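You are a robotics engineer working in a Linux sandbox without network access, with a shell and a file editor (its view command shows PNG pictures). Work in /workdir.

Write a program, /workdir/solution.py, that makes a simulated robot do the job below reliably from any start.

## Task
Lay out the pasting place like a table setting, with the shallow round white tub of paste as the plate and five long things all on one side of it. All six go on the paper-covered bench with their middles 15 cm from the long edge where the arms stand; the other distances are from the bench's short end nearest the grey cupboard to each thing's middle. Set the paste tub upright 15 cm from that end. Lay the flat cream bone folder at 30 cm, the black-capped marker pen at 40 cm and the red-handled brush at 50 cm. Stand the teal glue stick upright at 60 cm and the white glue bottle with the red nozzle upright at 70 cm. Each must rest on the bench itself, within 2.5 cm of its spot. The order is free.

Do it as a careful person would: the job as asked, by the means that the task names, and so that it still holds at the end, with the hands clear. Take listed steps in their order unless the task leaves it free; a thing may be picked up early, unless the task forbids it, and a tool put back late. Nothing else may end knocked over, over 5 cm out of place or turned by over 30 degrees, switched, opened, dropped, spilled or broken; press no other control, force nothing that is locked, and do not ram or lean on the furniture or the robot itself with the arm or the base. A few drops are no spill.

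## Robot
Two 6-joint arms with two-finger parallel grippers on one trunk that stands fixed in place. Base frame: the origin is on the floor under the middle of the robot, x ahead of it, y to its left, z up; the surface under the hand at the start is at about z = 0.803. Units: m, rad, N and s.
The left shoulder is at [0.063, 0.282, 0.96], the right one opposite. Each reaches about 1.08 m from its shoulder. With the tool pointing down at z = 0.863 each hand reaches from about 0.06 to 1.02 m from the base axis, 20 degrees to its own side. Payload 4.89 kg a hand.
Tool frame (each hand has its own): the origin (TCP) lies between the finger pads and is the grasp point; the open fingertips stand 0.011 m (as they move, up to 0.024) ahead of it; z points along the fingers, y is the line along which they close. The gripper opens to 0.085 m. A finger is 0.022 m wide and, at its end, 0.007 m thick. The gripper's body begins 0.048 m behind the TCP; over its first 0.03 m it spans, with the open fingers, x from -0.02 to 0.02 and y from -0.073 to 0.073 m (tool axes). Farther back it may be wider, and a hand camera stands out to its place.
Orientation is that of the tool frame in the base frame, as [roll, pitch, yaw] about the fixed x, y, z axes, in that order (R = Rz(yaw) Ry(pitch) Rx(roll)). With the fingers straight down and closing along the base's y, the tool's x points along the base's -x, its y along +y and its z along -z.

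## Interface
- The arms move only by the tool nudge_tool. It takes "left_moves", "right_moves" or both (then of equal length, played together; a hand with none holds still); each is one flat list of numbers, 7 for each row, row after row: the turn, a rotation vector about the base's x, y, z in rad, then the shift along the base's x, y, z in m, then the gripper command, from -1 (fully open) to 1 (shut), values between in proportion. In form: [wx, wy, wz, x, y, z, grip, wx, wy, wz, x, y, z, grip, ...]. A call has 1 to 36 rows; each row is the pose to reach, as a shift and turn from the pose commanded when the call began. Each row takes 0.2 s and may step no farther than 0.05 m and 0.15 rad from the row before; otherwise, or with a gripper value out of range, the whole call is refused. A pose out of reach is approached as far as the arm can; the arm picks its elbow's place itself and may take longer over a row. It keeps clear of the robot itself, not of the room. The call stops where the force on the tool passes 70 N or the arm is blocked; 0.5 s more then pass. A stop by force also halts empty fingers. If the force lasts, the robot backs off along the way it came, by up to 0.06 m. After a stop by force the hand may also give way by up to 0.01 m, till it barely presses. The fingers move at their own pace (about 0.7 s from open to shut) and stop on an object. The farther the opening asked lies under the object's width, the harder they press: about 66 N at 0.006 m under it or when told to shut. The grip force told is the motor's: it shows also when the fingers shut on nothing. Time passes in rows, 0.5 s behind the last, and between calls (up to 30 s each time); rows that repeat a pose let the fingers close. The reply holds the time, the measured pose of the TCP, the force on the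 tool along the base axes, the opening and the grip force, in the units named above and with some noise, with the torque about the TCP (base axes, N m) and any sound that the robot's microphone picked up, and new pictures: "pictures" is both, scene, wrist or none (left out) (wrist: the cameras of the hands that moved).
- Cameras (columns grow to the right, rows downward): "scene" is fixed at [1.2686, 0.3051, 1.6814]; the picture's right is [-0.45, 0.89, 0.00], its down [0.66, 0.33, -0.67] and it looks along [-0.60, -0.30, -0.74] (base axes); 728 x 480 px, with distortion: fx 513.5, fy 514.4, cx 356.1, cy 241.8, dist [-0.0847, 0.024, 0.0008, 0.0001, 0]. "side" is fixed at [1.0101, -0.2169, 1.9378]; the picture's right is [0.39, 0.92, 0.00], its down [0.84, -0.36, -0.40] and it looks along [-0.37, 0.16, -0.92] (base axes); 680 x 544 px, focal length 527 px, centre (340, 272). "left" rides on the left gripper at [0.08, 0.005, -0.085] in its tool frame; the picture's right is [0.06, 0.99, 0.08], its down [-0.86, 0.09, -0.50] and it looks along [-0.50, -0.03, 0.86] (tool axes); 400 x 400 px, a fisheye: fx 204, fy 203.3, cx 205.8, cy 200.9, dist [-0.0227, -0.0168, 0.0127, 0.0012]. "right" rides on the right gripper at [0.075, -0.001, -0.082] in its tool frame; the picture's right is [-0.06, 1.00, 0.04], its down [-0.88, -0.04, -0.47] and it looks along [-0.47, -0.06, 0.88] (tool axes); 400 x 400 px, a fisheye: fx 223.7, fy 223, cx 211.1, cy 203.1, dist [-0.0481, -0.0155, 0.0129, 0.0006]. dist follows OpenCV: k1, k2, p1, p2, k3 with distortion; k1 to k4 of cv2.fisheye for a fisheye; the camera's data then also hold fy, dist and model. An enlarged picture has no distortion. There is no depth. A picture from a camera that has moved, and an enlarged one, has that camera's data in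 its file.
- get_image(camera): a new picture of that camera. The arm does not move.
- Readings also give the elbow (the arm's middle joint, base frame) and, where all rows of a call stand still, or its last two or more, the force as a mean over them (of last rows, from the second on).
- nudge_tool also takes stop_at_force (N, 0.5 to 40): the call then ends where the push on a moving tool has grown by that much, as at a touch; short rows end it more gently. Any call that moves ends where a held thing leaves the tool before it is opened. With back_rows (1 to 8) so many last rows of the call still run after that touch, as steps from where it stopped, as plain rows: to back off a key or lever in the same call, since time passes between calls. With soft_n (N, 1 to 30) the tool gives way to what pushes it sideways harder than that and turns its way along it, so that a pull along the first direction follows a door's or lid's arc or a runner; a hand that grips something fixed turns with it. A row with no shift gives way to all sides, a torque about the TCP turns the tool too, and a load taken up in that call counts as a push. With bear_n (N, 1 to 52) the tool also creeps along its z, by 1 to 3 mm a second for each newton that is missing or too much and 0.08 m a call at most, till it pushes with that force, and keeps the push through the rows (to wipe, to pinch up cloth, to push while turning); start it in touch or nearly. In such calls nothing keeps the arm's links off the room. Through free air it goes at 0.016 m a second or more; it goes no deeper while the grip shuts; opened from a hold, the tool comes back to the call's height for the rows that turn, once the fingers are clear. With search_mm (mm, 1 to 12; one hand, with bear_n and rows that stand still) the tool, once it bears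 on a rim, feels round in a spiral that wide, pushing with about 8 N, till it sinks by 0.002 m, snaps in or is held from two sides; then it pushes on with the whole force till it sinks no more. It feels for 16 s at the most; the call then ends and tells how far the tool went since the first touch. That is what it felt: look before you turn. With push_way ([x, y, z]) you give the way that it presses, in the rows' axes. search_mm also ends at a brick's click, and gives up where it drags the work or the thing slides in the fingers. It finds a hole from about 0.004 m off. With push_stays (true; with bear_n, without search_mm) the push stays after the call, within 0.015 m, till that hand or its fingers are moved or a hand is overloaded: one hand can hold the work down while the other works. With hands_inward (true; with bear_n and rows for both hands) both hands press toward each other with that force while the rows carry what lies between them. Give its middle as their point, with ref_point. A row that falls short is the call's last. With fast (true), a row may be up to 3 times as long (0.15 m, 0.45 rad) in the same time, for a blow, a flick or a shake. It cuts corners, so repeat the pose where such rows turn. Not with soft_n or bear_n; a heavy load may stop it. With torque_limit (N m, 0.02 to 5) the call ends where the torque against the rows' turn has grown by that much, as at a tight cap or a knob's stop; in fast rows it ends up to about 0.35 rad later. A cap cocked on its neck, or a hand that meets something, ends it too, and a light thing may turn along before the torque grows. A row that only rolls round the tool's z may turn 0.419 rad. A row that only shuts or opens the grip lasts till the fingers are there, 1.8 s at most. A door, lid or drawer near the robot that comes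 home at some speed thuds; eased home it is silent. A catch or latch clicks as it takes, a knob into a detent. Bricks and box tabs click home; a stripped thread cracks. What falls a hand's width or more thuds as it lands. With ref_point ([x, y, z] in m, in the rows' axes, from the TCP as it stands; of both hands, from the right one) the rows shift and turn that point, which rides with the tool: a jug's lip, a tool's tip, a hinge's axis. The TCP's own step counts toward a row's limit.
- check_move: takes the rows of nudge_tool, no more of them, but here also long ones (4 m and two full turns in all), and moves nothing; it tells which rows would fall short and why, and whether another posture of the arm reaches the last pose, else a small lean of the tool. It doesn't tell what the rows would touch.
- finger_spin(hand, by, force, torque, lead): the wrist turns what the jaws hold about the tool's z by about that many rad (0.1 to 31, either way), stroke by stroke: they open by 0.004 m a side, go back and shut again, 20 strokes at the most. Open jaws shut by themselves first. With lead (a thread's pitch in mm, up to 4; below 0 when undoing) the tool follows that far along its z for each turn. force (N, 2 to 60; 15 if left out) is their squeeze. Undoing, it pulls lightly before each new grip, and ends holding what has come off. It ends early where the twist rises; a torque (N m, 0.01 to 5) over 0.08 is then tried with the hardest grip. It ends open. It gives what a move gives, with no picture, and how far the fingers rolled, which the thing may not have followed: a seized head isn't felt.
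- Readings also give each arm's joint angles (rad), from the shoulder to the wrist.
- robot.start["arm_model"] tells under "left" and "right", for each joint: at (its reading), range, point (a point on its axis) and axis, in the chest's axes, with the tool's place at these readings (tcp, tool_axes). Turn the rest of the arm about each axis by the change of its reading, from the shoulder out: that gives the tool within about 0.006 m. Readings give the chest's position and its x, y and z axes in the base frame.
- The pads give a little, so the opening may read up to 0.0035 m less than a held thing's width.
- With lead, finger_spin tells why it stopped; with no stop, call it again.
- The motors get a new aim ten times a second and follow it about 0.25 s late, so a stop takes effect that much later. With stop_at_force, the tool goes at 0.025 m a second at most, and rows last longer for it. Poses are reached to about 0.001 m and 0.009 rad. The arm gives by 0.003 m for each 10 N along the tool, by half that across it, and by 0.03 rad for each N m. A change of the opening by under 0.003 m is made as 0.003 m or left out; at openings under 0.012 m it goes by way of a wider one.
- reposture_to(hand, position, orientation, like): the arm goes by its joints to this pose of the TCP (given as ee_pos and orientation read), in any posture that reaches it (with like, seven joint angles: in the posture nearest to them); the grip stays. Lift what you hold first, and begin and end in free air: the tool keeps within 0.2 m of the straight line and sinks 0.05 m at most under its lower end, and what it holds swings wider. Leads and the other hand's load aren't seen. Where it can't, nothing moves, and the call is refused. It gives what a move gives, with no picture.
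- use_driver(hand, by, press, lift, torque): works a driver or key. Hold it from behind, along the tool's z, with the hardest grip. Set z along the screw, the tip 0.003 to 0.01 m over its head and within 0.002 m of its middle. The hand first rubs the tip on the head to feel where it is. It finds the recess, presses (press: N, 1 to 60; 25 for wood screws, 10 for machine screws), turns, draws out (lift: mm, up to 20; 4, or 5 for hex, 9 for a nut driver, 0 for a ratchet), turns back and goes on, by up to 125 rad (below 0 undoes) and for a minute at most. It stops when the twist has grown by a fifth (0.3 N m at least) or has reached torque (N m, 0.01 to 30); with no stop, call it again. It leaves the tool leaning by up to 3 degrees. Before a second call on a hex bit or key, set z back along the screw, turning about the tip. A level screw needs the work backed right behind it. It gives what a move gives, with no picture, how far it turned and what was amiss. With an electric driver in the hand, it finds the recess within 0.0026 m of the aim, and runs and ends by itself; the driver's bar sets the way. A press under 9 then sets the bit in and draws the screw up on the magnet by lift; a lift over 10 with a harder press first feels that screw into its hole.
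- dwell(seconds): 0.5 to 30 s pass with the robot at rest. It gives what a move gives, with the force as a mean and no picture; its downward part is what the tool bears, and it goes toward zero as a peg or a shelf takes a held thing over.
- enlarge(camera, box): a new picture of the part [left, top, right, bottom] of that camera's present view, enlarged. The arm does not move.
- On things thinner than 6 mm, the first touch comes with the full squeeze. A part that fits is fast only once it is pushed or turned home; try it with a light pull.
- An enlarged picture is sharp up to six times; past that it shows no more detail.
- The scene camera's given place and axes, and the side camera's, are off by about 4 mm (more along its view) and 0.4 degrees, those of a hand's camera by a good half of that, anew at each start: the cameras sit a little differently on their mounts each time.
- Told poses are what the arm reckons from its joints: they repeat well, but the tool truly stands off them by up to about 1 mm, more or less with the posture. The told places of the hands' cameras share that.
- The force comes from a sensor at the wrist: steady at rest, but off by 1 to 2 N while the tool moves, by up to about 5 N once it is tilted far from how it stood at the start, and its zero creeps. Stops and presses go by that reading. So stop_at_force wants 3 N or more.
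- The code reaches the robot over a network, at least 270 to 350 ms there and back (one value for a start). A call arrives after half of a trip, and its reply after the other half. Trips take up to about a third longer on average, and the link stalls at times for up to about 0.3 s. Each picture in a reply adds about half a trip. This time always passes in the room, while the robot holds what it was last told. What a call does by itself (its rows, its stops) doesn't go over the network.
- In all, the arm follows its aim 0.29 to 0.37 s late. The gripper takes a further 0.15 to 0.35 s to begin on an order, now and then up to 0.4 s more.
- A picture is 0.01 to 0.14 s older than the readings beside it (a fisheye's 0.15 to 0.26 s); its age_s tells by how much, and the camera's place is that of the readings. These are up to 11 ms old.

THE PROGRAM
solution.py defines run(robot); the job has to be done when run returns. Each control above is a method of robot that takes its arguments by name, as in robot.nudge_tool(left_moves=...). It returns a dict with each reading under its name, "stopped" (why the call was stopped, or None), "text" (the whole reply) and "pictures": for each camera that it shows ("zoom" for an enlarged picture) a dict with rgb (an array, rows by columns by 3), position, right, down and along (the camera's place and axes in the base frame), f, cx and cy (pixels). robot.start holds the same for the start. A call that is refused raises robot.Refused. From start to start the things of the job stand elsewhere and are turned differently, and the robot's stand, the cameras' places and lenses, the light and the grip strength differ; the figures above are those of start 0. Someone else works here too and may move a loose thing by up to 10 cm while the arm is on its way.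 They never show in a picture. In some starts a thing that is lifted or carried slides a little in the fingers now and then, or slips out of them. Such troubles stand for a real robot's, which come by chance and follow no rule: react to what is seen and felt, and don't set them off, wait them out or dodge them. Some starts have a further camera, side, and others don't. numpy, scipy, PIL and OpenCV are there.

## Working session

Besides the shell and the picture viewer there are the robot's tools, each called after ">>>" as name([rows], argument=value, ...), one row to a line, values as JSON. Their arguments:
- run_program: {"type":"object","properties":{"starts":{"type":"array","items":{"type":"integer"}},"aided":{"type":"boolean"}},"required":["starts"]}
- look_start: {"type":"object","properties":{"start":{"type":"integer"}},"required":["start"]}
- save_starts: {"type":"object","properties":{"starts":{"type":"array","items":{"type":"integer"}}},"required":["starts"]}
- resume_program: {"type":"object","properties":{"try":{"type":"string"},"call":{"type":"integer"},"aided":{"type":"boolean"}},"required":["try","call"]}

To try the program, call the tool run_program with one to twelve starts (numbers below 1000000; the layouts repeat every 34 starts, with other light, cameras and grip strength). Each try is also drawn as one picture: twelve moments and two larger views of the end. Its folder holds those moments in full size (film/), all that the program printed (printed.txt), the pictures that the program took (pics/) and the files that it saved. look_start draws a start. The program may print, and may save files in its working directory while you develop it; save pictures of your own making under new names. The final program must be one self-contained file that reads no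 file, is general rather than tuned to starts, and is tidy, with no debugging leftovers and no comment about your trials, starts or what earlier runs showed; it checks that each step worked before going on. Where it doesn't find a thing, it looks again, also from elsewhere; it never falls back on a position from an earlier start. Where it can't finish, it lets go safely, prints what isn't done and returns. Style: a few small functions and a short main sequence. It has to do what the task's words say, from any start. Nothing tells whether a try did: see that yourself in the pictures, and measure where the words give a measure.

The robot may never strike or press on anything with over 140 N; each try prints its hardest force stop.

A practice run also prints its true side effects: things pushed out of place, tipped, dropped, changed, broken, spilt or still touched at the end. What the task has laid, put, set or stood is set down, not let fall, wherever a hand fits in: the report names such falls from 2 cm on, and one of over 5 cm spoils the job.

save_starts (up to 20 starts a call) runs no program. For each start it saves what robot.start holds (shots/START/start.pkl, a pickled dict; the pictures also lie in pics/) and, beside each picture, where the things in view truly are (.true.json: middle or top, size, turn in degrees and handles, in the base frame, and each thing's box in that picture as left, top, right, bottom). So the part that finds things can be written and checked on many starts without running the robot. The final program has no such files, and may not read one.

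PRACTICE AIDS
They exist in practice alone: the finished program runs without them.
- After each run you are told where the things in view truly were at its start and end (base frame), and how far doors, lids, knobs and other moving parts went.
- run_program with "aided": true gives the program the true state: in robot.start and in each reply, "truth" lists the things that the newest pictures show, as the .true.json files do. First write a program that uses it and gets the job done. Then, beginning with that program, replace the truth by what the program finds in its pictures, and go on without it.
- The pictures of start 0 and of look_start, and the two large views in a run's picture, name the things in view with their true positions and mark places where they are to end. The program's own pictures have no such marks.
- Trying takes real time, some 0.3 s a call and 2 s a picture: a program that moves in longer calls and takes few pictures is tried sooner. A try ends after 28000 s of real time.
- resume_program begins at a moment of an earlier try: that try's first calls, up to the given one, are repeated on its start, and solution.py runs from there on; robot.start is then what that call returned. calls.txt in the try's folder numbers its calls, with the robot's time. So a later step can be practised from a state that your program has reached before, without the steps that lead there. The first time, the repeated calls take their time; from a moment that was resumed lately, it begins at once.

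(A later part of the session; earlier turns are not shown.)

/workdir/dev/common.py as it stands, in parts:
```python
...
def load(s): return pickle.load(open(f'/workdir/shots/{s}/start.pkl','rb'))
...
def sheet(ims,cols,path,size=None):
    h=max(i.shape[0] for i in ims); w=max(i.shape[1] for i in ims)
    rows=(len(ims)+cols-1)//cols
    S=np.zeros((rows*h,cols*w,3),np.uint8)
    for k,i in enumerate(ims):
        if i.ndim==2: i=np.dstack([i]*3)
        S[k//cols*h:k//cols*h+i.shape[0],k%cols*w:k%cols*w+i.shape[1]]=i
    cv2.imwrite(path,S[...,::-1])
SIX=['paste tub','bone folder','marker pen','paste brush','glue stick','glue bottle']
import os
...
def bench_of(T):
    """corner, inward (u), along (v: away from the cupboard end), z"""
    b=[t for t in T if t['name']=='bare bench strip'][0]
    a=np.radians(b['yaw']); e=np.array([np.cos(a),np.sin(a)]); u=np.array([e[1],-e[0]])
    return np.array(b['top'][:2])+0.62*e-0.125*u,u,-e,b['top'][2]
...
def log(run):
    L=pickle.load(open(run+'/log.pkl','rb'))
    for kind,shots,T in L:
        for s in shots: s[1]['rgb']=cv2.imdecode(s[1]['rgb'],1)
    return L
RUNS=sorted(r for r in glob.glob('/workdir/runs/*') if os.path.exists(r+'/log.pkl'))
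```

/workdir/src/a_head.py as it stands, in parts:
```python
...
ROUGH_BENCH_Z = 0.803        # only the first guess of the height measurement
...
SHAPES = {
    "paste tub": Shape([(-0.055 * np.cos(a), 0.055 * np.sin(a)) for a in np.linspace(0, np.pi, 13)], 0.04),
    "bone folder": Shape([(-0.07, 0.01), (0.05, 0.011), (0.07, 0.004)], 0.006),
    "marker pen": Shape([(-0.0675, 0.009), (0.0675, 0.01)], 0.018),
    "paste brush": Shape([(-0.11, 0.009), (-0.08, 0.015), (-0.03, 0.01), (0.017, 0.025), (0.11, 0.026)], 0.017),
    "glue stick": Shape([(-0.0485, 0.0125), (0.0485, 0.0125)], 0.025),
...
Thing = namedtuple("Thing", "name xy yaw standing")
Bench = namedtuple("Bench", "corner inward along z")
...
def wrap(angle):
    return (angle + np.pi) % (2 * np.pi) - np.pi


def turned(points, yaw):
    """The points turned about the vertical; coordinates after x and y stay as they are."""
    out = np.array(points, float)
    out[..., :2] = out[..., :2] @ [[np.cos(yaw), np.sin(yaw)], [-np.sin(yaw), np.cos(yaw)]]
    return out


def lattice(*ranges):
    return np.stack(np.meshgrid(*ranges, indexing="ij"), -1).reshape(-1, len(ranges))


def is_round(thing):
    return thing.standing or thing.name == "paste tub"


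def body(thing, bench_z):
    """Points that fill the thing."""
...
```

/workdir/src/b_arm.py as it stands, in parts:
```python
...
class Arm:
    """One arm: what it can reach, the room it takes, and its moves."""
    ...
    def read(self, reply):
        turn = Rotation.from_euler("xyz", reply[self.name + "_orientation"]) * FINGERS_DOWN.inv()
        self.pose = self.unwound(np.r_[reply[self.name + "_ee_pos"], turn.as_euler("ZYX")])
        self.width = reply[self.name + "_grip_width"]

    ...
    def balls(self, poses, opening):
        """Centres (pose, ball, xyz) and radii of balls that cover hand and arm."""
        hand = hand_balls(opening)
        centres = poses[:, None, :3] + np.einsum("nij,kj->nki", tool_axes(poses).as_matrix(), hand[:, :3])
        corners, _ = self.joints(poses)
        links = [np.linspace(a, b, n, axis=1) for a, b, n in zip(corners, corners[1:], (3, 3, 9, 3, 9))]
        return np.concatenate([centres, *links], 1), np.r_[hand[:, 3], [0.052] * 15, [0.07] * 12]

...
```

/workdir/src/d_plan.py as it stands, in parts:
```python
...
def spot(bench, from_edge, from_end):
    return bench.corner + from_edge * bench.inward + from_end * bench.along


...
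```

View /workdir/out/a.png

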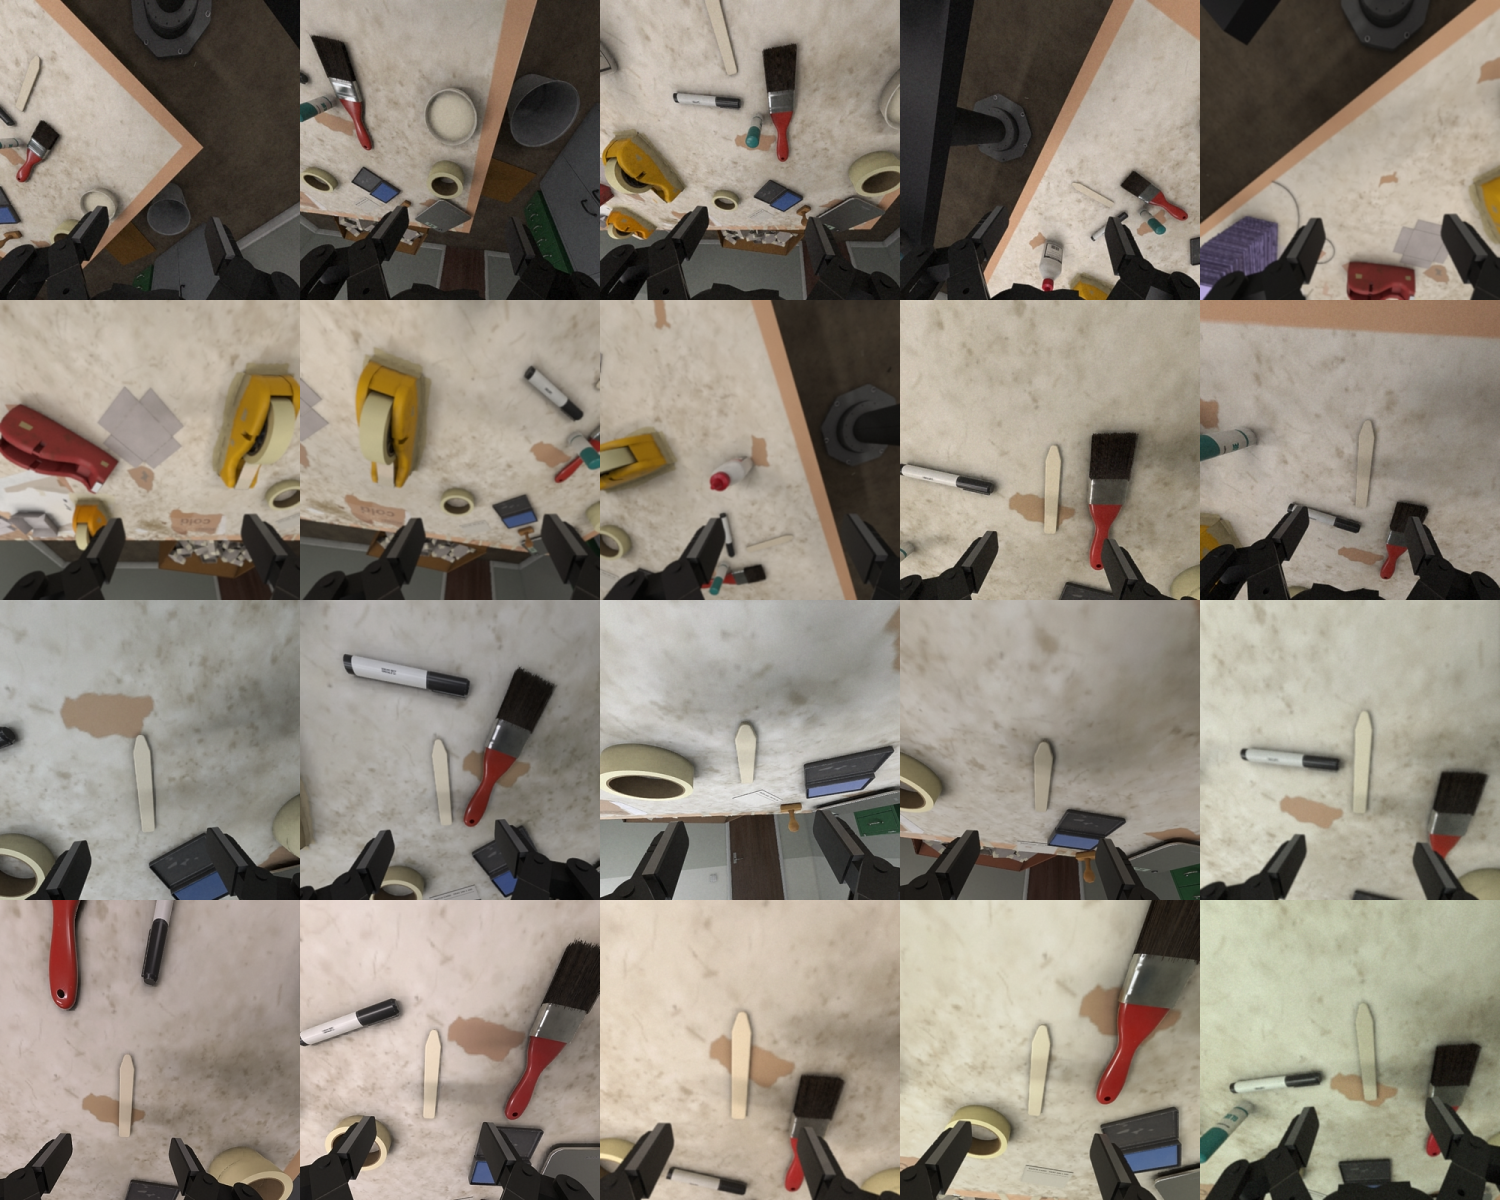

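```bash
cd /workdir/src && cat > c_view.py <<'E'
# ---------------------------------------------------------------- pictures

def ramp(value, zero, one):
    return np.clip((value - zero) / (one - zero), 0, 1)


def colour_layers(rgb):
    """What each pixel looks like next to the bench's paper, whatever the light and the camera."""
    rgb = cv2.GaussianBlur(rgb.astype(np.float32), (0, 0), 0.6) + 1
    grey = rgb.mean(2)
    r, g, b = np.moveaxis(rgb / np.median(rgb[grey > 0.65 * np.percentile(grey, 97)], axis=0), 2, 0)
    light = np.log((r + g + b) / 3)
    redness, yellowness = (r - g) / (r + g + 0.15), (g - b) / (g + b + 0.15)
    layers = {"light": light, "cream": yellowness, "dark": ramp(np.maximum(r, g), 0.7, 0.35),
              "red": ramp(redness, 0.12, 0.3), "teal": ramp(-redness, 0.03, 0.14) * ramp(yellowness, -0.14, -0.08)}
    layers["dark"] *= (1 - layers["red"]) * (1 - layers["teal"])
    layers["foreign"] = np.max([layers["dark"], layers["red"], ramp(yellowness - np.maximum(redness, 0), 0.02, 0.05),
                                ramp(yellowness, -0.05, -0.1)], axis=0)
    return layers


class View:
    """An enlarged picture with its camera, and the pixels that the arms hide."""

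    def __init__(self, camera, picture, arms, correction):
        self.camera = camera
        self.told = np.array([picture[key] for key in ("right", "down", "along")]), np.array(picture["position"])
        self.lens = np.array([[picture["f"], 0, picture["cx"] - 0.5], [0, picture["f"], picture["cy"] - 0.5], [0, 0, 1]])
        self.correct(correction)
        self.layers = colour_layers(picture["rgb"])
        height, width = picture["rgb"].shape[:2]
        clear = np.pad(np.ones((height - 2, width - 2), np.uint8), 1)
        rays = self.rays(lattice(range(height), range(width))[:, ::-1]).reshape(height, width, 3)
        lengths = np.linalg.norm(rays, axis=2)
        directions = (rays / lengths[..., None]).astype(np.float32)
        for arm in arms:
            centres, radii = arm.balls(arm.pose[None], arm.width)
            for centre, radius in zip(centres[0] - self.position, 1.1 * radii + 0.002):
                if np.linalg.norm(centre) > radius + 0.02:
                    clear[directions @ centre.astype(np.float32) > np.sqrt(centre @ centre - radius ** 2)] = 0
        fall = np.maximum(-rays[..., 2], 0)
        detail = picture["f"] * fall ** 1.5 / (self.position[2] - ROUGH_BENCH_Z)
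        fade = ramp(cv2.distanceTransform(clear, cv2.DIST_L2, 3), 1, 25)
        self.weight = (fade * (detail / 1000) * (fall / lengths) ** 3).astype(np.float32)

    def correct(self, correction):
        """Turns and shifts the camera on its mount."""
        axes, position = self.told
        self.axes = Rotation.from_rotvec(correction[:3]).as_matrix() @ axes
        self.position = position + correction[3:] @ axes

    def rays(self, pixels):
        return np.c_[pixels, np.ones(len(pixels))] @ np.linalg.inv(self.lens).T @ self.axes

    def on_plane(self, pixels, z):
        rays = self.rays(pixels)
        return self.position[:2] + rays[:, :2] * (z - self.position[2]) / rays[:, 2:]

    def pixels(self, xy, z):
        points = (np.c_[xy, np.full(len(xy), z)] - self.position) @ (self.lens @ self.axes).T
        return points[:, :2] / points[:, 2:]

    def from_above(self, image, grid, z):
        """The image laid on the level plane at z; rows run along x and columns along y."""
        plane = np.c_[[0, grid.cell, 0], [grid.cell, 0, 0], [*grid.origin, z] - self.position]
        matrix = self.lens @ self.axes @ plane
        rows, columns = np.ogrid[:grid.shape[0], :grid.shape[1]]
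        ahead = matrix[2, 0] * columns + matrix[2, 1] * rows + matrix[2, 2] > 0
        return ahead * cv2.warpPerspective(image, matrix, grid.shape[::-1], flags=cv2.INTER_LINEAR | cv2.WARP_INVERSE_MAP)


Grid = namedtuple("Grid", "origin cell shape")


def grid_round(centre, half, cell):
    half = np.broadcast_to(half, 2)
    return Grid(centre - half, cell, tuple(int(round(2 * h / cell)) + 1 for h in half))


def work_area(cell):
    """A grid over all that the hands can reach in front of the robot."""
    return grid_round(np.array([0.7, 0.0]), (0.5, 0.8), cell)


def fused(views, layer, grid, *heights):
    """The layer from above, averaged over the views, and where it is seen at all.

    With two heights only what shows at both is kept: the cross-section of an upright body."""
    total, weights = 0, 0
    for view in views:
        weight = np.min([view.from_above(view.weight, grid, z) for z in heights], axis=0)
        total += weight * np.min([view.from_above(view.layers[layer], grid, z) for z in heights], axis=0)
        weights += weight
    return total / (weights + 1e-6), weights > 0.005


def paper_matches(a, b, z):
    """Pixels of the same stains of the paper in two views."""
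    grid, half, search = work_area(0.002), 14, 12
    textures, usable = [], True
    for view in (a, b):
        light = view.from_above(view.layers["light"], grid, z)
        textures.append(cv2.GaussianBlur(light, (0, 0), 1) - cv2.GaussianBlur(light, (0, 0), 4))
        usable &= view.from_above(view.weight * (view.layers["foreign"] < 0.9), grid, z) > 0.01
    usable = cv2.erode(usable.astype(np.uint8), np.ones((2 * half + 7,) * 2), borderValue=0)
    cells, reach = [], half + search
    for i, j in lattice(*[range(reach, size - reach, half) for size in grid.shape]):
        if usable[i, j]:
            fit = cv2.matchTemplate(textures[1][i - reach:i + reach, j - reach:j + reach],
                                    textures[0][i - half:i + half, j - half:j + half], cv2.TM_CCOEFF_NORMED)
            if fit.max() > 0.7:
                peak = cv2.moments(np.maximum(fit - fit.max() + 0.15, 0))
                cells.append([i, j, i - search + peak["m01"] / peak["m00"], j - search + peak["m10"] / peak["m00"]])
    places = grid.origin + grid.cell * np.reshape(cells, (-1, 2, 2))
    return a.pixels(places[:, 0], z), b.pixels(places[:, 1], z)


def calibrate(views, z):
    """The bench's height and the cameras' corrections that make the views agree on the paper."""
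    cameras = sorted({view.camera for view in views})
    matches = [(a, b, *paper_matches(a, b, z)) for a, b in itertools.combinations(views, 2)]
    spread = np.array([0.005] * 3 + [0.003] * 3)

    def adopt(values):
        corrections = dict(zip(cameras, values[1:].reshape(-1, 6) * spread))
        for view in views:
            view.correct(corrections[view.camera])
        return z + 0.01 * values[0], corrections

    def misfit(values):
        height, _ = adopt(values)
        gaps = [a.on_plane(in_a, height) - b.on_plane(in_b, height) for a, b, in_a, in_b in matches]
        return np.r_[np.vstack(gaps).ravel() / 0.001, 0.5 * values]

    return adopt(least_squares(misfit, np.zeros(1 + 6 * len(cameras)), loss="soft_l1", max_nfev=40).x)


def find_bench(views, z):
    """The long edge in front of the robot and the short end within its reach, the cupboard's."""
    grid = work_area(0.002)
    light, seen = fused(views, "light", grid, z)
    slope = np.stack(np.gradient(np.clip(light, -1.2, -0.35)), -1)
    edge = (np.linalg.norm(slope, axis=2) > 0.03) & (cv2.erode(seen.astype(np.uint8), np.ones((5, 5))) > 0)
    places, slope = grid.origin + grid.cell * np.argwhere(edge), slope[edge]

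    def strongest_step(normal):
        votes, limits = np.histogram(places @ normal, np.arange(-1, 1, 0.001), weights=slope @ normal)
        votes = np.convolve(votes, np.hanning(9), "same")
        return votes.max(), normal, limits[votes.argmax()] + 0.0005

    steps_found = [strongest_step(turned([1, 0], yaw)) for yaw in np.arange(-0.35, 0.35, 0.002)]
    _, inward, to_edge = max(steps_found, key=lambda step: step[0])
    _, along, to_end = strongest_step(turned(inward, -np.pi / 2))
    return Bench(to_edge * inward + to_end * along, inward, along, z)


E
cat > ../dev/lib.py <<'E'
from common import *
import types,time,sys
np.set_printoptions(precision=3,suppress=True,linewidth=220)
S=types.ModuleType('S'); sys.modules['S']=S
for f in('a_head','b_arm','c_view','c_find','c_site','d_plan','e_act'):
    p=f'/workdir/src/{f}.py'
    if os.path.exists(p): exec(compile(open(p).read(),p,'exec'),S.__dict__)
class Rb: start=load(0)
def arms(st=None):
    A=[S.Arm(Rb,n) for n in('left','right')]
    if st:
        for a,(p,w) in zip(A,st): a.pose=p; a.width=w
    return A
def views(shots,cor=None): return [S.View(c,p,arms(st),cor[c] if cor else np.zeros(6)) for c,p,st in shots]
def show(m,lo=0,hi=1): return (np.clip((m-lo)/(hi-lo),0,1)*255).astype('u1')
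def calib(r,L,redo=False):
    f=r+'/cal.pkl'; f='/workdir/out/cal_'+os.path.basename(r)+'.pkl'
    if redo or not os.path.exists(f):
        V=views(L[0][1]); z,cor=S.calibrate(V,.803); pickle.dump((z,cor,S.find_bench(V,z)),open(f,'wb'))
    return pickle.load(open(f,'rb'))
def pmap(f,x):
    import multiprocessing as mp
    cv2.setNumThreads(1)
    with mp.Pool(2) as p: return p.map(f,x,1)
E
cd ../dev; cat > t_cal.py <<'E'
from lib import *
def f(r):
    L=log(r); t=time.time(); z,cor,b=calib(r,L,True); c,u,v,zt=bench_of(L[0][2].values())
    return f"{r[-11:]} dz {1000*(z-zt):.1f} goal err {1000*(S.spot(b,.15,.15)-(c+.15*u+.15*v))} {1000*(S.spot(b,.15,.7)-(c+.15*u+.7*v))} {np.round(1000*cor['left'],1)} {time.time()-t:.1f}"
print('\n'.join(pmap(f,RUNS)))
E
export OPENBLAS_NUM_THREADS=1; python3 t_cal.py; python3 -c "
from lib import *
r=RUNS[1]; L=log(r); z,cor,b=calib(r,L); V=views(L[0][1],cor); g=S.work_area(.0022)
ims=[show(S.fused(V,'light',g,z+.006)[0],-.6,.25),show(S.fused(V,'light',g,z+.04)[0],-.6,.25),show(S.fused(V,'cream',g,z+.006)[0],-.05,.1),show(S.fused(V,'foreign',g,z+.006)[0])]
ims+=[(L[0][1][i][1]['rgb']*(0.5+0.5*(V[i].weight[...,None]>0))+np.array([60,0,0])*(V[i].weight[...,None]==0)).astype('u1')[:456] for i in(0,9)]
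sheet(ims,2,'../out/a.png')
"
```

```text
/006_start3 dz 1.1 goal err [ 1.781 -0.682] [-0.812 -0.449] [ 0.8  0.8  4.7  0.6 -0.9 -0.7] 3.2
/007_start0 dz 0.3 goal err [ 1.701 -0.15 ] [-0.298 -0.041] [-1.2  0.1 -1.4  0.8 -2.3  2. ] 3.2
007_start19 dz -0.0 goal err [ 1.333 -0.682] [-1.062 -0.803] [-1.  -4.4  1.8  1.7 -1.5  0.1] 3.2
/007_start2 dz -0.1 goal err [-1.562  0.837] [0.939 0.886] [-3.4  1.2 -1.6  0.2  0.3 -4.3] 3.3
007_start20 dz -0.4 goal err [2.553 0.013] [-0.941 -0.159] [-3.8  1.1  2.2 -0.4 -2.1 10.1] 3.1
007_start21 dz -1.4 goal err [ 0.474 -0.525] [-0.725 -0.44 ] [ 2.4  2.  -3.5  1.9 -1.1  1.6] 3.5
007_start24 dz -0.1 goal err [ 3.731 -0.94 ] [-1.342 -0.383] [-0.6 -2.5 -1.1  1.9 -2.1  4.2] 3.4
007_start27 dz 0.3 goal err [ 3.716 -0.406] [ 0.027 -0.07 ] [-1.6  1.2 -3.  -0.4  0.5  0.5] 3.4
007_start30 dz 0.1 goal err [-3.256  1.31 ] [1.031 1.027] [ 4.   3.6  0.8  2.3 -3.1 -1.8] 3.2
007_start31 dz 0.4 goal err [ 1.068 -0.34 ] [-0.332 -0.314] [ 2.4 -2.5  1.1  2.3 -1.8  2.3] 3.0
007_start32 dz -0.4 goal err [-3.465  1.152] [-0.275  0.939] [ 3.  -1.9 -3.5 -0.5 -2.2  4.1] 3.1
007_start33 dz -0.1 goal err [-2.54   1.531] [0.65  1.318] [-1.1  2.5  1.8  0.6  0.8  2.4] 2.9
/007_start9 dz 0.6 goal err [2.621 0.006] [-0.178  0.111] [ 2.1  4.9 -0.8  3.4  1.4  5.2] 3.0
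```

View /workdir/out/a.png

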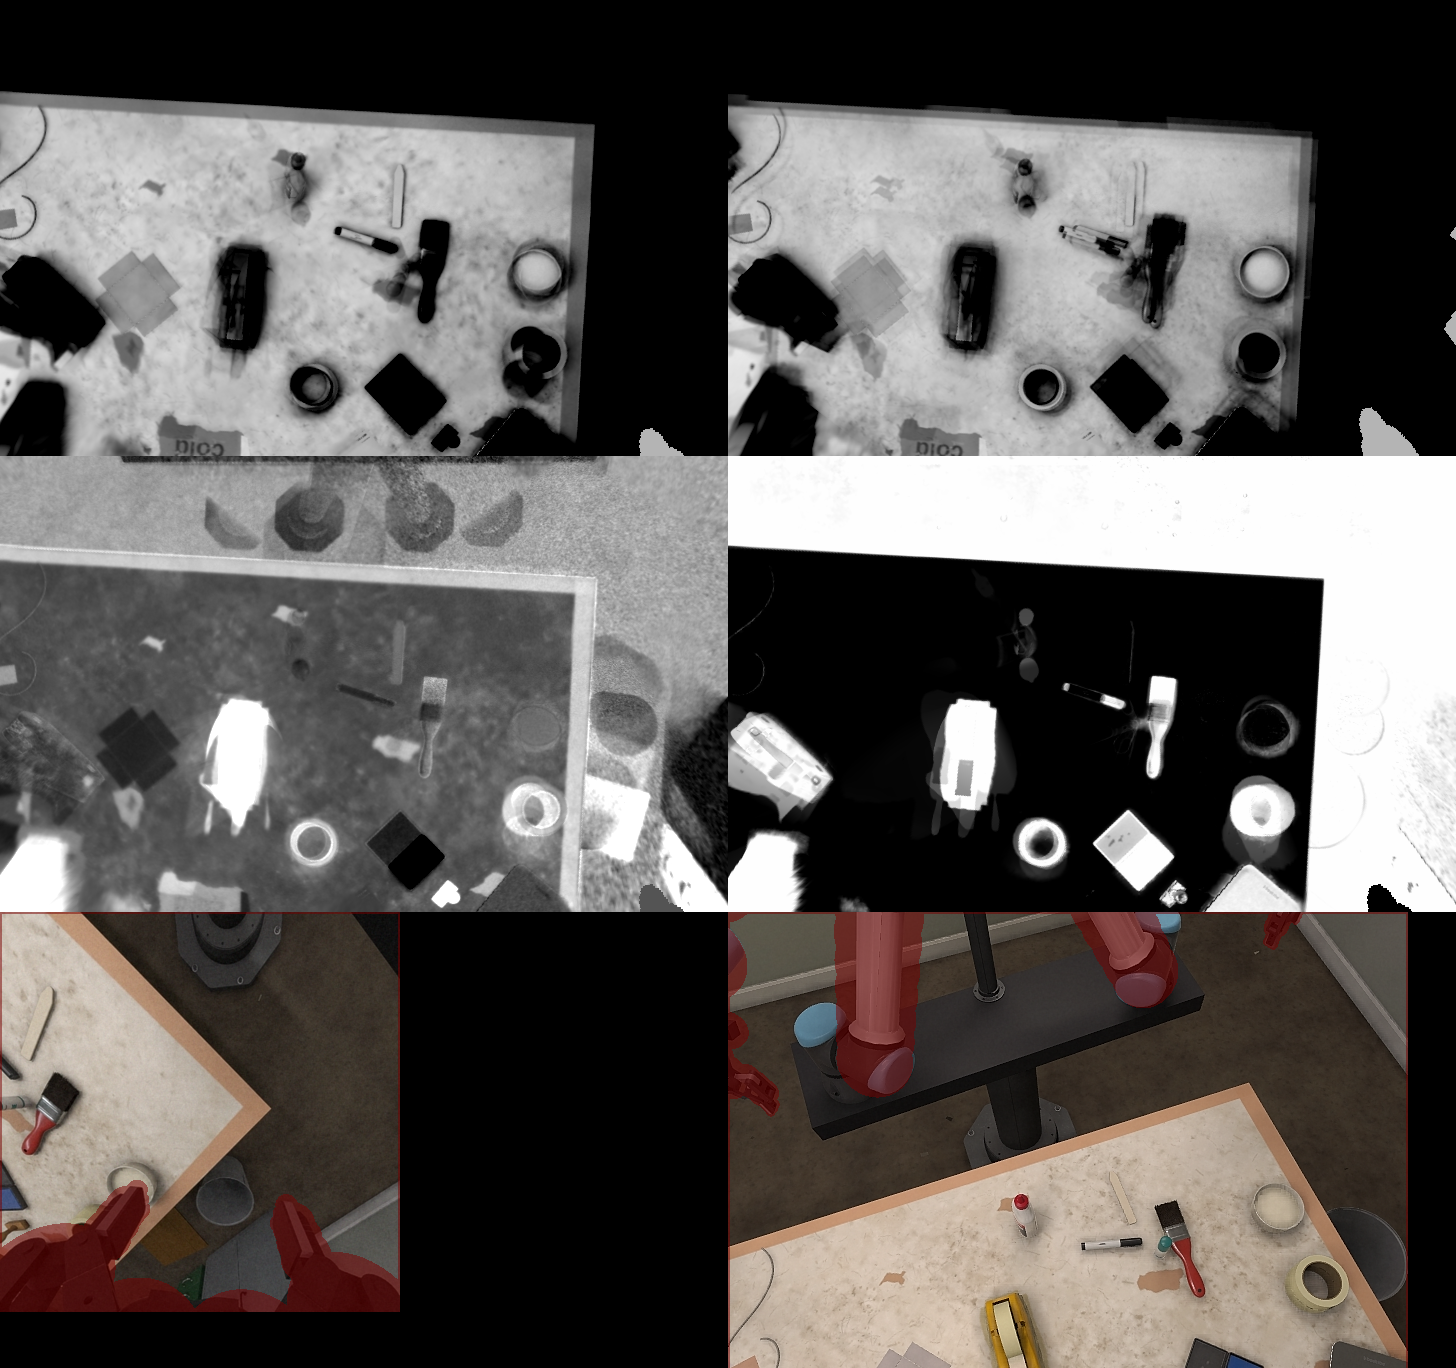

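```bash
cd /workdir/src && cat > c_find.py <<'E'
# ---------------------------------------------------------------- finding things

# A cue is a set of point pairs round a thing's middle: the layer, taken at these heights
# over the bench, is higher at `high` than at `low`, by `contrast` or more.
Cue = namedtuple("Cue", "layer heights high low contrast")


def ring_cue(layer, heights, high_radius, low_radius, contrast=0.15):
    circle = np.array([turned([1, 0], angle) for angle in np.arange(24) * np.pi / 12])
    return Cue(layer, heights, high_radius * circle, low_radius * circle, contrast)


def part_cue(name, start, end, layer, heights, contrast=0.15):
    """Pairs across the outline of the part of a lying thing between two places on its axis."""
    places = np.linspace(start, end, min(15, int((end - start) / 0.006) + 2))
    halves = np.interp(places, *np.transpose(SHAPES[name].outline))
    points = [(s, side * half, 0, side) for s, half in zip(places[1:-1], halves[1:-1]) for side in (1, -1)]
    points += [(places[i], across * halves[i], way, 0) for i, way in ((0, -1), (-1, 1)) for across in (-0.5, 0, 0.5)]
    edge, normal = np.hsplit(np.array(points), 2)
    return Cue(layer, heights, edge - 0.003 * normal, edge + 0.002 * normal, contrast)


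LYING_CUES = {
    "paste tub": [ring_cue("light", [0.026], 0.034, 0.05, 0.06), ring_cue("light", [0.04], 0.054, 0.0505, 0.03),
                  ring_cue("light", [0.04], 0.054, 0.058, 0.03)],
    "bone folder": [part_cue("bone folder", -0.07, 0.07, "light", [0.006], 0.04),
                    part_cue("bone folder", -0.07, 0.07, "light", [0.002], 0.04),
                    part_cue("bone folder", -0.07, 0.07, "cream", [0.005], 0.008)],
    "marker pen": [part_cue("marker pen", 0.018, 0.0675, "dark", [0.009]),
                   part_cue("marker pen", -0.0675, -0.059, "dark", [0.009]),
                   part_cue("marker pen", -0.059, 0.018, "light", [0.012], 0.06)],
    "paste brush": [part_cue("paste brush", -0.11, 0.017, "red", [0.005, 0.012]),
                    part_cue("paste brush", 0.054, 0.11, "dark", [0.004, 0.013])],
    "glue stick": [part_cue("glue stick", 0.012, 0.0485, "teal", [0.012]),
                   part_cue("glue stick", 0.012, 0.0485, "teal", [0.008, 0.016]),
                   part_cue("glue stick", -0.0485, 0.012, "light", [0.015], 0.06)],
    "glue bottle": [part_cue("glue bottle", 0.045, 0.0875, "red", [0.021]),
                    part_cue("glue bottle", 0.045, 0.0875, "red", [0.018, 0.024])],
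}
STANDING_CUES = {
    "glue stick": [ring_cue("teal", [0.062, 0.094], 0.009, 0.015)],
    "glue bottle": [ring_cue("red", [0.134, 0.148], 0.011, 0.017)],
}


def cue_scores(cues, layers, cell, yaw, border):
    """How well the cues fit (up to 1) with the thing's middle at each cell inside the border."""
    rows, columns = np.subtract(layers[0].shape, 2 * border)
    scores = np.zeros((rows, columns), np.float32)
    for cue, layer in zip(cues, layers):
        pairs = np.rint(np.c_[turned(cue.high, yaw), turned(cue.low, yaw)] / cell).astype(int) + border
        for i, j, k, m in pairs:
            step = layer[i:i + rows, j:j + columns] - layer[k:k + rows, m:m + columns]
            scores += cv2.patchNaNs(step / (np.abs(step) + cue.contrast)) / (len(pairs) * len(cues))
    return scores


def sweep(cues, views, bench_z, grid, yaws):
    """The best few separate fits over the grid's places and the yaws, as (score, xy, yaw)."""
    border = int(max(np.linalg.norm([cue.high, cue.low], axis=2).max() for cue in cues) / grid.cell) + 2
    wide = Grid(grid.origin - border * grid.cell, grid.cell, tuple(size + 2 * border for size in grid.shape))
    layers = [fused(views, cue.layer, wide, *np.add(cue.heights, bench_z)) for cue in cues]
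    layers = [np.where(seen, cv2.GaussianBlur(layer, (0, 0), 0.7), np.nan) for layer, seen in layers]
    scores = np.array([cue_scores(cues, layers, grid.cell, yaw, border) for yaw in yaws])
    best = scores.max(0)
    peaks = np.argwhere(best == cv2.dilate(best, np.ones((15, 15))))
    peaks = peaks[np.argsort(-best[tuple(peaks.T)])[:3]]
    return [(best[i, j], grid.origin + grid.cell * np.array([i, j]), yaws[scores[:, i, j].argmax()]) for i, j in peaks]


def sightings(name, views, bench_z, grid):
    """Places on the grid where the thing may stand or lie, as (score, thing), the likeliest first."""
    found = []
    for standing, cues in enumerate([LYING_CUES[name], STANDING_CUES.get(name)]):
        if cues:
            is_long = not is_round(Thing(name, None, 0, standing))
            coarse, fine = (np.radians(range(0, 360, 4)), np.radians(range(-4, 5))) if is_long else np.zeros((2, 1))
            for _, xy, yaw in sweep(cues, views, bench_z, grid, coarse):
                score, xy, yaw = sweep(cues, views, bench_z, grid_round(xy, 0.008, 0.0008), yaw + fine)[0]
                found.append((score, Thing(name, xy, yaw, bool(standing))))
    return sorted(found, key=lambda sighting: -sighting[0])


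E
cd ../dev; cat > t_find.py <<'E'
from lib import *
def judge(F,t):
    up=t['name'] in S.STANDING_CUES and t['tilt']<20
    ok=lambda th: np.linalg.norm(th.xy-t['centre'][:2])<.012 and th.standing==up
    good=[(s,th) for s,th in F if ok(th)]; bad=[(s,th) for s,th in F if not ok(th)]
    s,th=good[0] if good else (0,None)
    e=np.linalg.norm(th.xy-t['centre'][:2])*1000 if th else 99
    ya=0 if not th or S.is_round(th) else abs(np.degrees(S.wrap(2*(th.yaw-np.radians(t['yaw'])))/2))
    return [s,bad[0][0] if bad else 0,e,ya]
def f(r):
    L=log(r); z,cor,b=calib(r,L); out=[]
    for k,(kind,shots,T) in enumerate(L):
        if kind=='survey':
            if 's' not in sys.argv[1] or k not in(0,len(L)-1): continue
            V=views(shots,cor)
            for n in NAMES:
                t=time.time(); out.append(('survey',n,r[-11:],k,judge(S.sightings(n,V,z,S.work_area(.0025)),T[n])+[time.time()-t]))
        elif kind in NAMES and 'l' in sys.argv[1]:
            t=time.time(); V=views(shots,cor)
            out.append(('look',kind,r[-11:],k,judge(S.sightings(kind,[V[0],V[-1]],z,S.grid_round(np.array(T[kind]['centre'][:2])+.0301,.15,.0025)),T[kind])+[time.time()-t]))
    return out
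NAMES=[SIX[int(i)] for i in sys.argv[2]] if len(sys.argv)>2 else SIX
R=sum(pmap(f,[r for r in RUNS if len(sys.argv)<4 or sys.argv[3] in r]),[])
for kind in('survey','look'):
    for n in NAMES:
        Q=[q for q in R if q[:2]==(kind,n)]
        if not Q: continue
        A=np.array([q[4] for q in Q]); m=A[:,0]-A[:,1]
        print(f"{kind:6} {n:12} n {len(A)} true min {A[:,0].min():.2f} med {np.median(A[:,0]):.2f} | false med {np.median(A[:,1]):.2f} max {A[:,1].max():.2f} {Q[A[:,1].argmax()][2:4]}| margin {m.min():.2f} {Q[m.argmin()][2:4]} | err {np.median(A[:,2]):.1f} {A[:,2].max():.1f} yaw {A[:,3].max():.0f} t {A[:,4].mean():.1f}")
E
export OPENBLAS_NUM_THREADS=1; time python3 t_find.py sl
```

```text
survey paste tub    n 26 true min 0.68 med 0.79 | false med 0.30 max 0.35 ('007_start33', 0)| margin 0.33 ('007_start33', 0) | err 2.0 3.5 yaw 0 t 0.2
survey bone folder  n 26 true min 0.00 med 0.69 | false med 0.59 max 0.65 ('007_start30', 15)| margin -0.61 ('/006_start3', 0) | err 1.2 99.0 yaw 1 t 2.3
survey marker pen   n 26 true min 0.78 med 0.81 | false med 0.51 max 0.54 ('/006_start3', 0)| margin 0.26 ('007_start31', 0) | err 1.5 3.5 yaw 2 t 1.5
survey paste brush  n 26 true min 0.77 med 0.81 | false med 0.41 max 0.43 ('007_start31', 14)| margin 0.36 ('007_start30', 0) | err 2.3 3.5 yaw 1 t 1.6
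survey glue stick   n 26 true min 0.83 med 0.85 | false med 0.57 max 0.59 ('/007_start0', 0)| margin 0.26 ('/006_start3', 13) | err 0.9 2.2 yaw 0 t 1.7
survey glue bottle  n 26 true min 0.85 med 0.86 | false med 0.63 max 0.68 ('007_start20', 0)| margin 0.18 ('007_start20', 0) | err 0.7 1.7 yaw 0 t 1.2
look   paste tub    n 28 true min 0.51 med 0.62 | false med 0.27 max 0.33 ('/006_start3', 2)| margin 0.22 ('007_start19', 2) | err 1.7 3.4 yaw 0 t 0.2
look   bone folder  n 28 true min 0.58 med 0.72 | false med 0.33 max 0.52 ('/007_start0', 8)| margin 0.13 ('/007_start0', 8) | err 1.0 3.0 yaw 2 t 0.3
look   marker pen   n 28 true min 0.73 med 0.79 | false med 0.51 max 0.55 ('/006_start3', 8)| margin 0.26 ('007_start24', 8) | err 3.1 5.1 yaw 2 t 0.3
look   paste brush  n 28 true min 0.75 med 0.82 | false med 0.36 max 0.42 ('007_start30', 5)| margin 0.38 ('007_start30', 5) | err 2.6 3.5 yaw 1 t 0.3
look   glue stick   n 27 true min 0.84 med 0.86 | false med 0.44 max 0.50 ('007_start19', 14)| margin 0.36 ('007_start19', 14) | err 1.3 2.3 yaw 0 t 0.3
look   glue bottle  n 28 true min 0.85 med 0.86 | false med 0.55 max 0.68 ('007_start19', 12)| margin 0.18 ('007_start19', 12) | err 0.9 2.6 yaw 0 t 0.3
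real	2m33.671s
user	4m38.074s
sys	0m5.579s
```

```bash
cd /workdir/dev; cat > t_show.py <<'E'
from lib import *
ims=[]
for spec in sys.argv[1:]:
    run,k,n=spec.split(','); r=[r for r in RUNS if r.endswith(run)][-1]; L=log(r); z,cor,b=calib(r,L); kind,shots,T=L[int(k)]; n=SIX[int(n)]
    V=views(shots,cor); c=np.array(T[n]['centre'])
    F=S.sightings(n,V,z,S.work_area(.0025) if kind=='survey' else S.grid_round(c[:2]+.03,.15,.0025))
    print(spec,c,[(round(float(s),2),t.xy,t.standing) for s,t in F])
    for s,t in F[:3]+[(0,S.Thing(n,c[:2],np.radians(T[n]['yaw']),n in S.STANDING_CUES and T[n]['tilt']<20))]:
        g=S.grid_round(t.xy,.09,.0005); cues=(S.STANDING_CUES if t.standing else S.LYING_CUES)[n]; h=z+cues[0].heights[0]
        l=S.fused(V,'light',g,h)[0]; cr=S.fused(V,'cream',g,h)[0]
        im=np.dstack([show(l+cr*2,-.8,.3),show(l+cr*2,-.8,.3),show(l-cr*3,-.8,.3)])
        for cue in cues:
            for P,col in((cue.high,(255,0,0)),(cue.low,(0,0,255))):
                for p in (S.turned(P,t.yaw)+.09)/.0005: cv2.circle(im,(int(p[1]),int(p[0])),1,col,-1)
        cv2.putText(im,'%.2f'%s,(3,20),0,.6,(0,200,0),2); ims.append(im)
sheet(ims,4,'../out/a.png')
E
python3 t_show.py 006_start3,0,1 start30,15,1 start19,2,0
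```

```text
006_start3,0,1 [0.763 0.071 0.807] [(0.61, array([ 1.118, -0.798]), False), (0.58, array([ 0.873, -0.29 ]), False), (0.57, array([1.105, 0.439]), False)]
start30,15,1 [0.554 0.218 0.796] [(0.75, array([0.555, 0.219]), False), (0.65, array([ 1.139, -0.747]), False), (0.58, array([ 0.784, -0.251]), False)]
start19,2,0 [0.543 0.386 0.814] [(0.67, array([0.542, 0.384]), False), (0.28, array([0.432, 0.486]), False), (0.28, array([0.555, 0.491]), False)]
```

View /workdir/out/a.png

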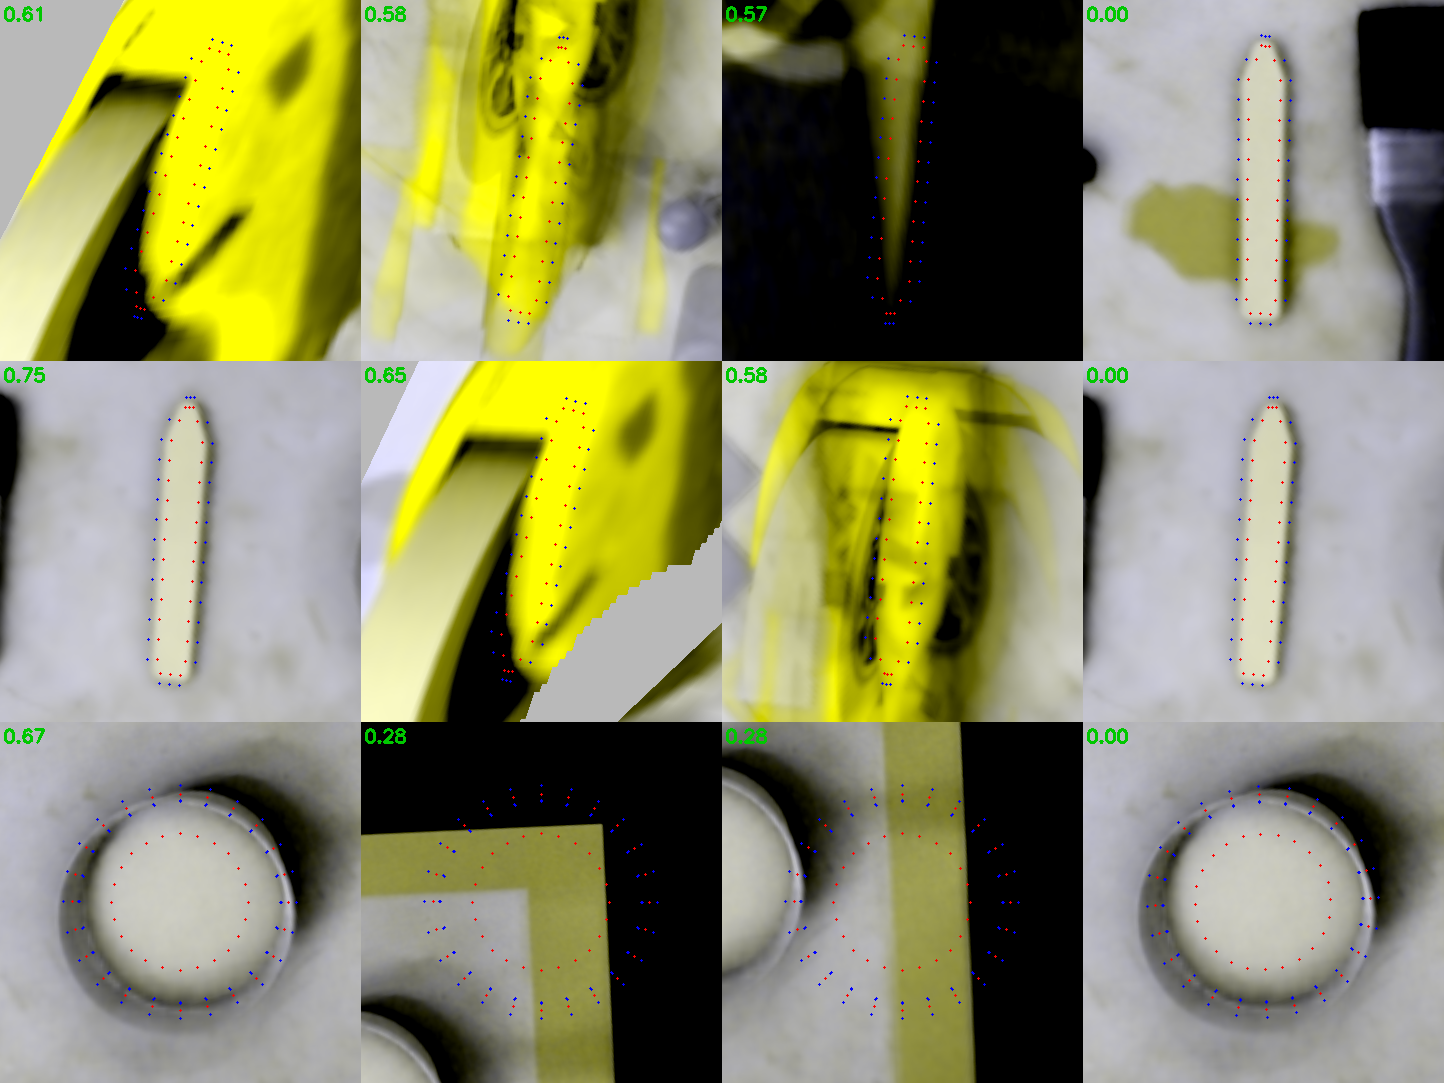

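```bash
cd /workdir/dev; cat > t_col.py <<'E'
from lib import *
old=S.colour_layers
def cl(rgb):
    o=old(rgb); rgb = cv2.GaussianBlur(rgb.astype(np.float32), (0, 0), 0.6) + 1
    grey = rgb.mean(2); r, g, b = np.moveaxis(rgb / np.median(rgb[grey > 0.65 * np.percentile(grey, 97)], axis=0), 2, 0)
    o['a']=(r - g) / (r + g + 0.15); o['b']=(g - b) / (g + b + 0.15); o['m']=np.maximum(r,g); return o
S.colour_layers=cl
P={'folder':('bone folder',0,0,.006),'paste':('paste tub',0,0,.025),'barrel':('marker pen',0,0,.012),'cap':('marker pen',.04,0,.009),'handle':('paste brush',0,0,.012),'bristle':('paste brush',.08,0,.012),'teal':('glue stick',0,0,.085),'nozzle':('glue bottle',0,0,.143),'bottle':('glue bottle',0,0,.1),'roll':('masking tape roll',.046,0,.06),'tape':('tape strip',0,0,.083),'blank':('greyboard blank',0,0,0)}
def f(r):
    L=log(r); z,cor,b=calib(r,L); V=views(L[0][1],cor); T=L[0][2]; o={}
    X={k:(S.turned([x,y],np.radians(T[n]['yaw']))+T[n]['centre'][:2],h) for k,(n,x,y,h) in P.items() if n in T}
    X['border']=(S.spot(b,.015,.4),0); X['patch']=(S.spot(b,.095,.635),0)
    for k,(xy,h) in X.items():
        g=S.grid_round(xy,.003,.001)
        for v in V:
            if v.from_above(v.weight,g,z+h).min()>.15: o.setdefault(k,[]).append([v.from_above(v.layers[l],g,z+h).mean() for l in'mab'])
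    return o
R=pmap(f,RUNS)
for k in list(P)+['border','patch']:
    A=np.array(sum([o.get(k,[]) for o in R],[])); print(f'{k:8}',len(A),*[f'{n} {np.percentile(A[:,i],[2,15,50,85,98])}' for i,n in enumerate('mab')])
E
python3 t_col.py
```

```text
folder   55 m [0.97  1.02  1.082 1.166 1.254] a [-0.005 -0.001  0.004  0.008  0.011] b [0.01  0.016 0.022 0.027 0.032]
paste    52 m [0.94  0.975 1.061 1.172 1.294] a [-0.012 -0.007 -0.004 -0.001  0.002] b [-0.013  0.002  0.01   0.015  0.017]
barrel   53 m [0.962 1.031 1.099 1.184 1.267] a [-0.024 -0.02  -0.017 -0.013 -0.01 ] b [-0.035 -0.033 -0.027 -0.024 -0.02 ]
cap      51 m [0.198 0.225 0.34  0.437 0.478] a [-0.022 -0.016 -0.013 -0.004  0.003] b [-0.045 -0.036 -0.029 -0.019 -0.01 ]
handle   59 m [0.623 0.724 0.802 0.873 1.104] a [0.146 0.33  0.418 0.475 0.52 ] b [-0.085 -0.046 -0.019  0.032  0.063]
bristle  64 m [0.158 0.173 0.188 0.209 0.228] a [0.024 0.032 0.043 0.053 0.071] b [0.006 0.015 0.022 0.035 0.042]
teal     39 m [0.558 0.608 0.704 0.756 0.778] a [-0.307 -0.269 -0.24  -0.202 -0.175] b [-0.069 -0.061 -0.041 -0.026 -0.018]
nozzle   34 m [0.501 0.539 0.588 0.635 0.698] a [0.367 0.423 0.459 0.497 0.558] b [-0.102 -0.047  0.055  0.134  0.172]
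bottle   36 m [0.524 0.572 0.671 0.823 0.98 ] a [-0.016 -0.005  0.229  0.34   0.431] b [-0.053 -0.028 -0.006  0.052  0.071]
roll     26 m [0.926 0.947 1.03  1.074 1.127] a [-0.007 -0.006  0.005  0.01   0.011] b [0.046 0.049 0.057 0.067 0.076]
tape     42 m [1.032 1.078 1.134 1.176 1.233] a [-0.005 -0.001  0.005  0.01   0.014] b [0.001 0.006 0.012 0.017 0.023]
blank    39 m [0.789 0.833 0.877 0.926 0.959] a [-0.007 -0.001  0.002  0.007  0.009] b [-0.035 -0.029 -0.023 -0.018 -0.015]
border   39 m [0.876 0.918 0.96  0.983 1.012] a [0.057 0.068 0.073 0.081 0.085] b [0.05  0.054 0.064 0.081 0.088]
patch    41 m [0.902 0.973 1.044 1.088 1.139] a [-0.008 -0.005 -0.002 -0.001  0.   ] b [-0.008 -0.006 -0.002 -0.001  0.001]
```

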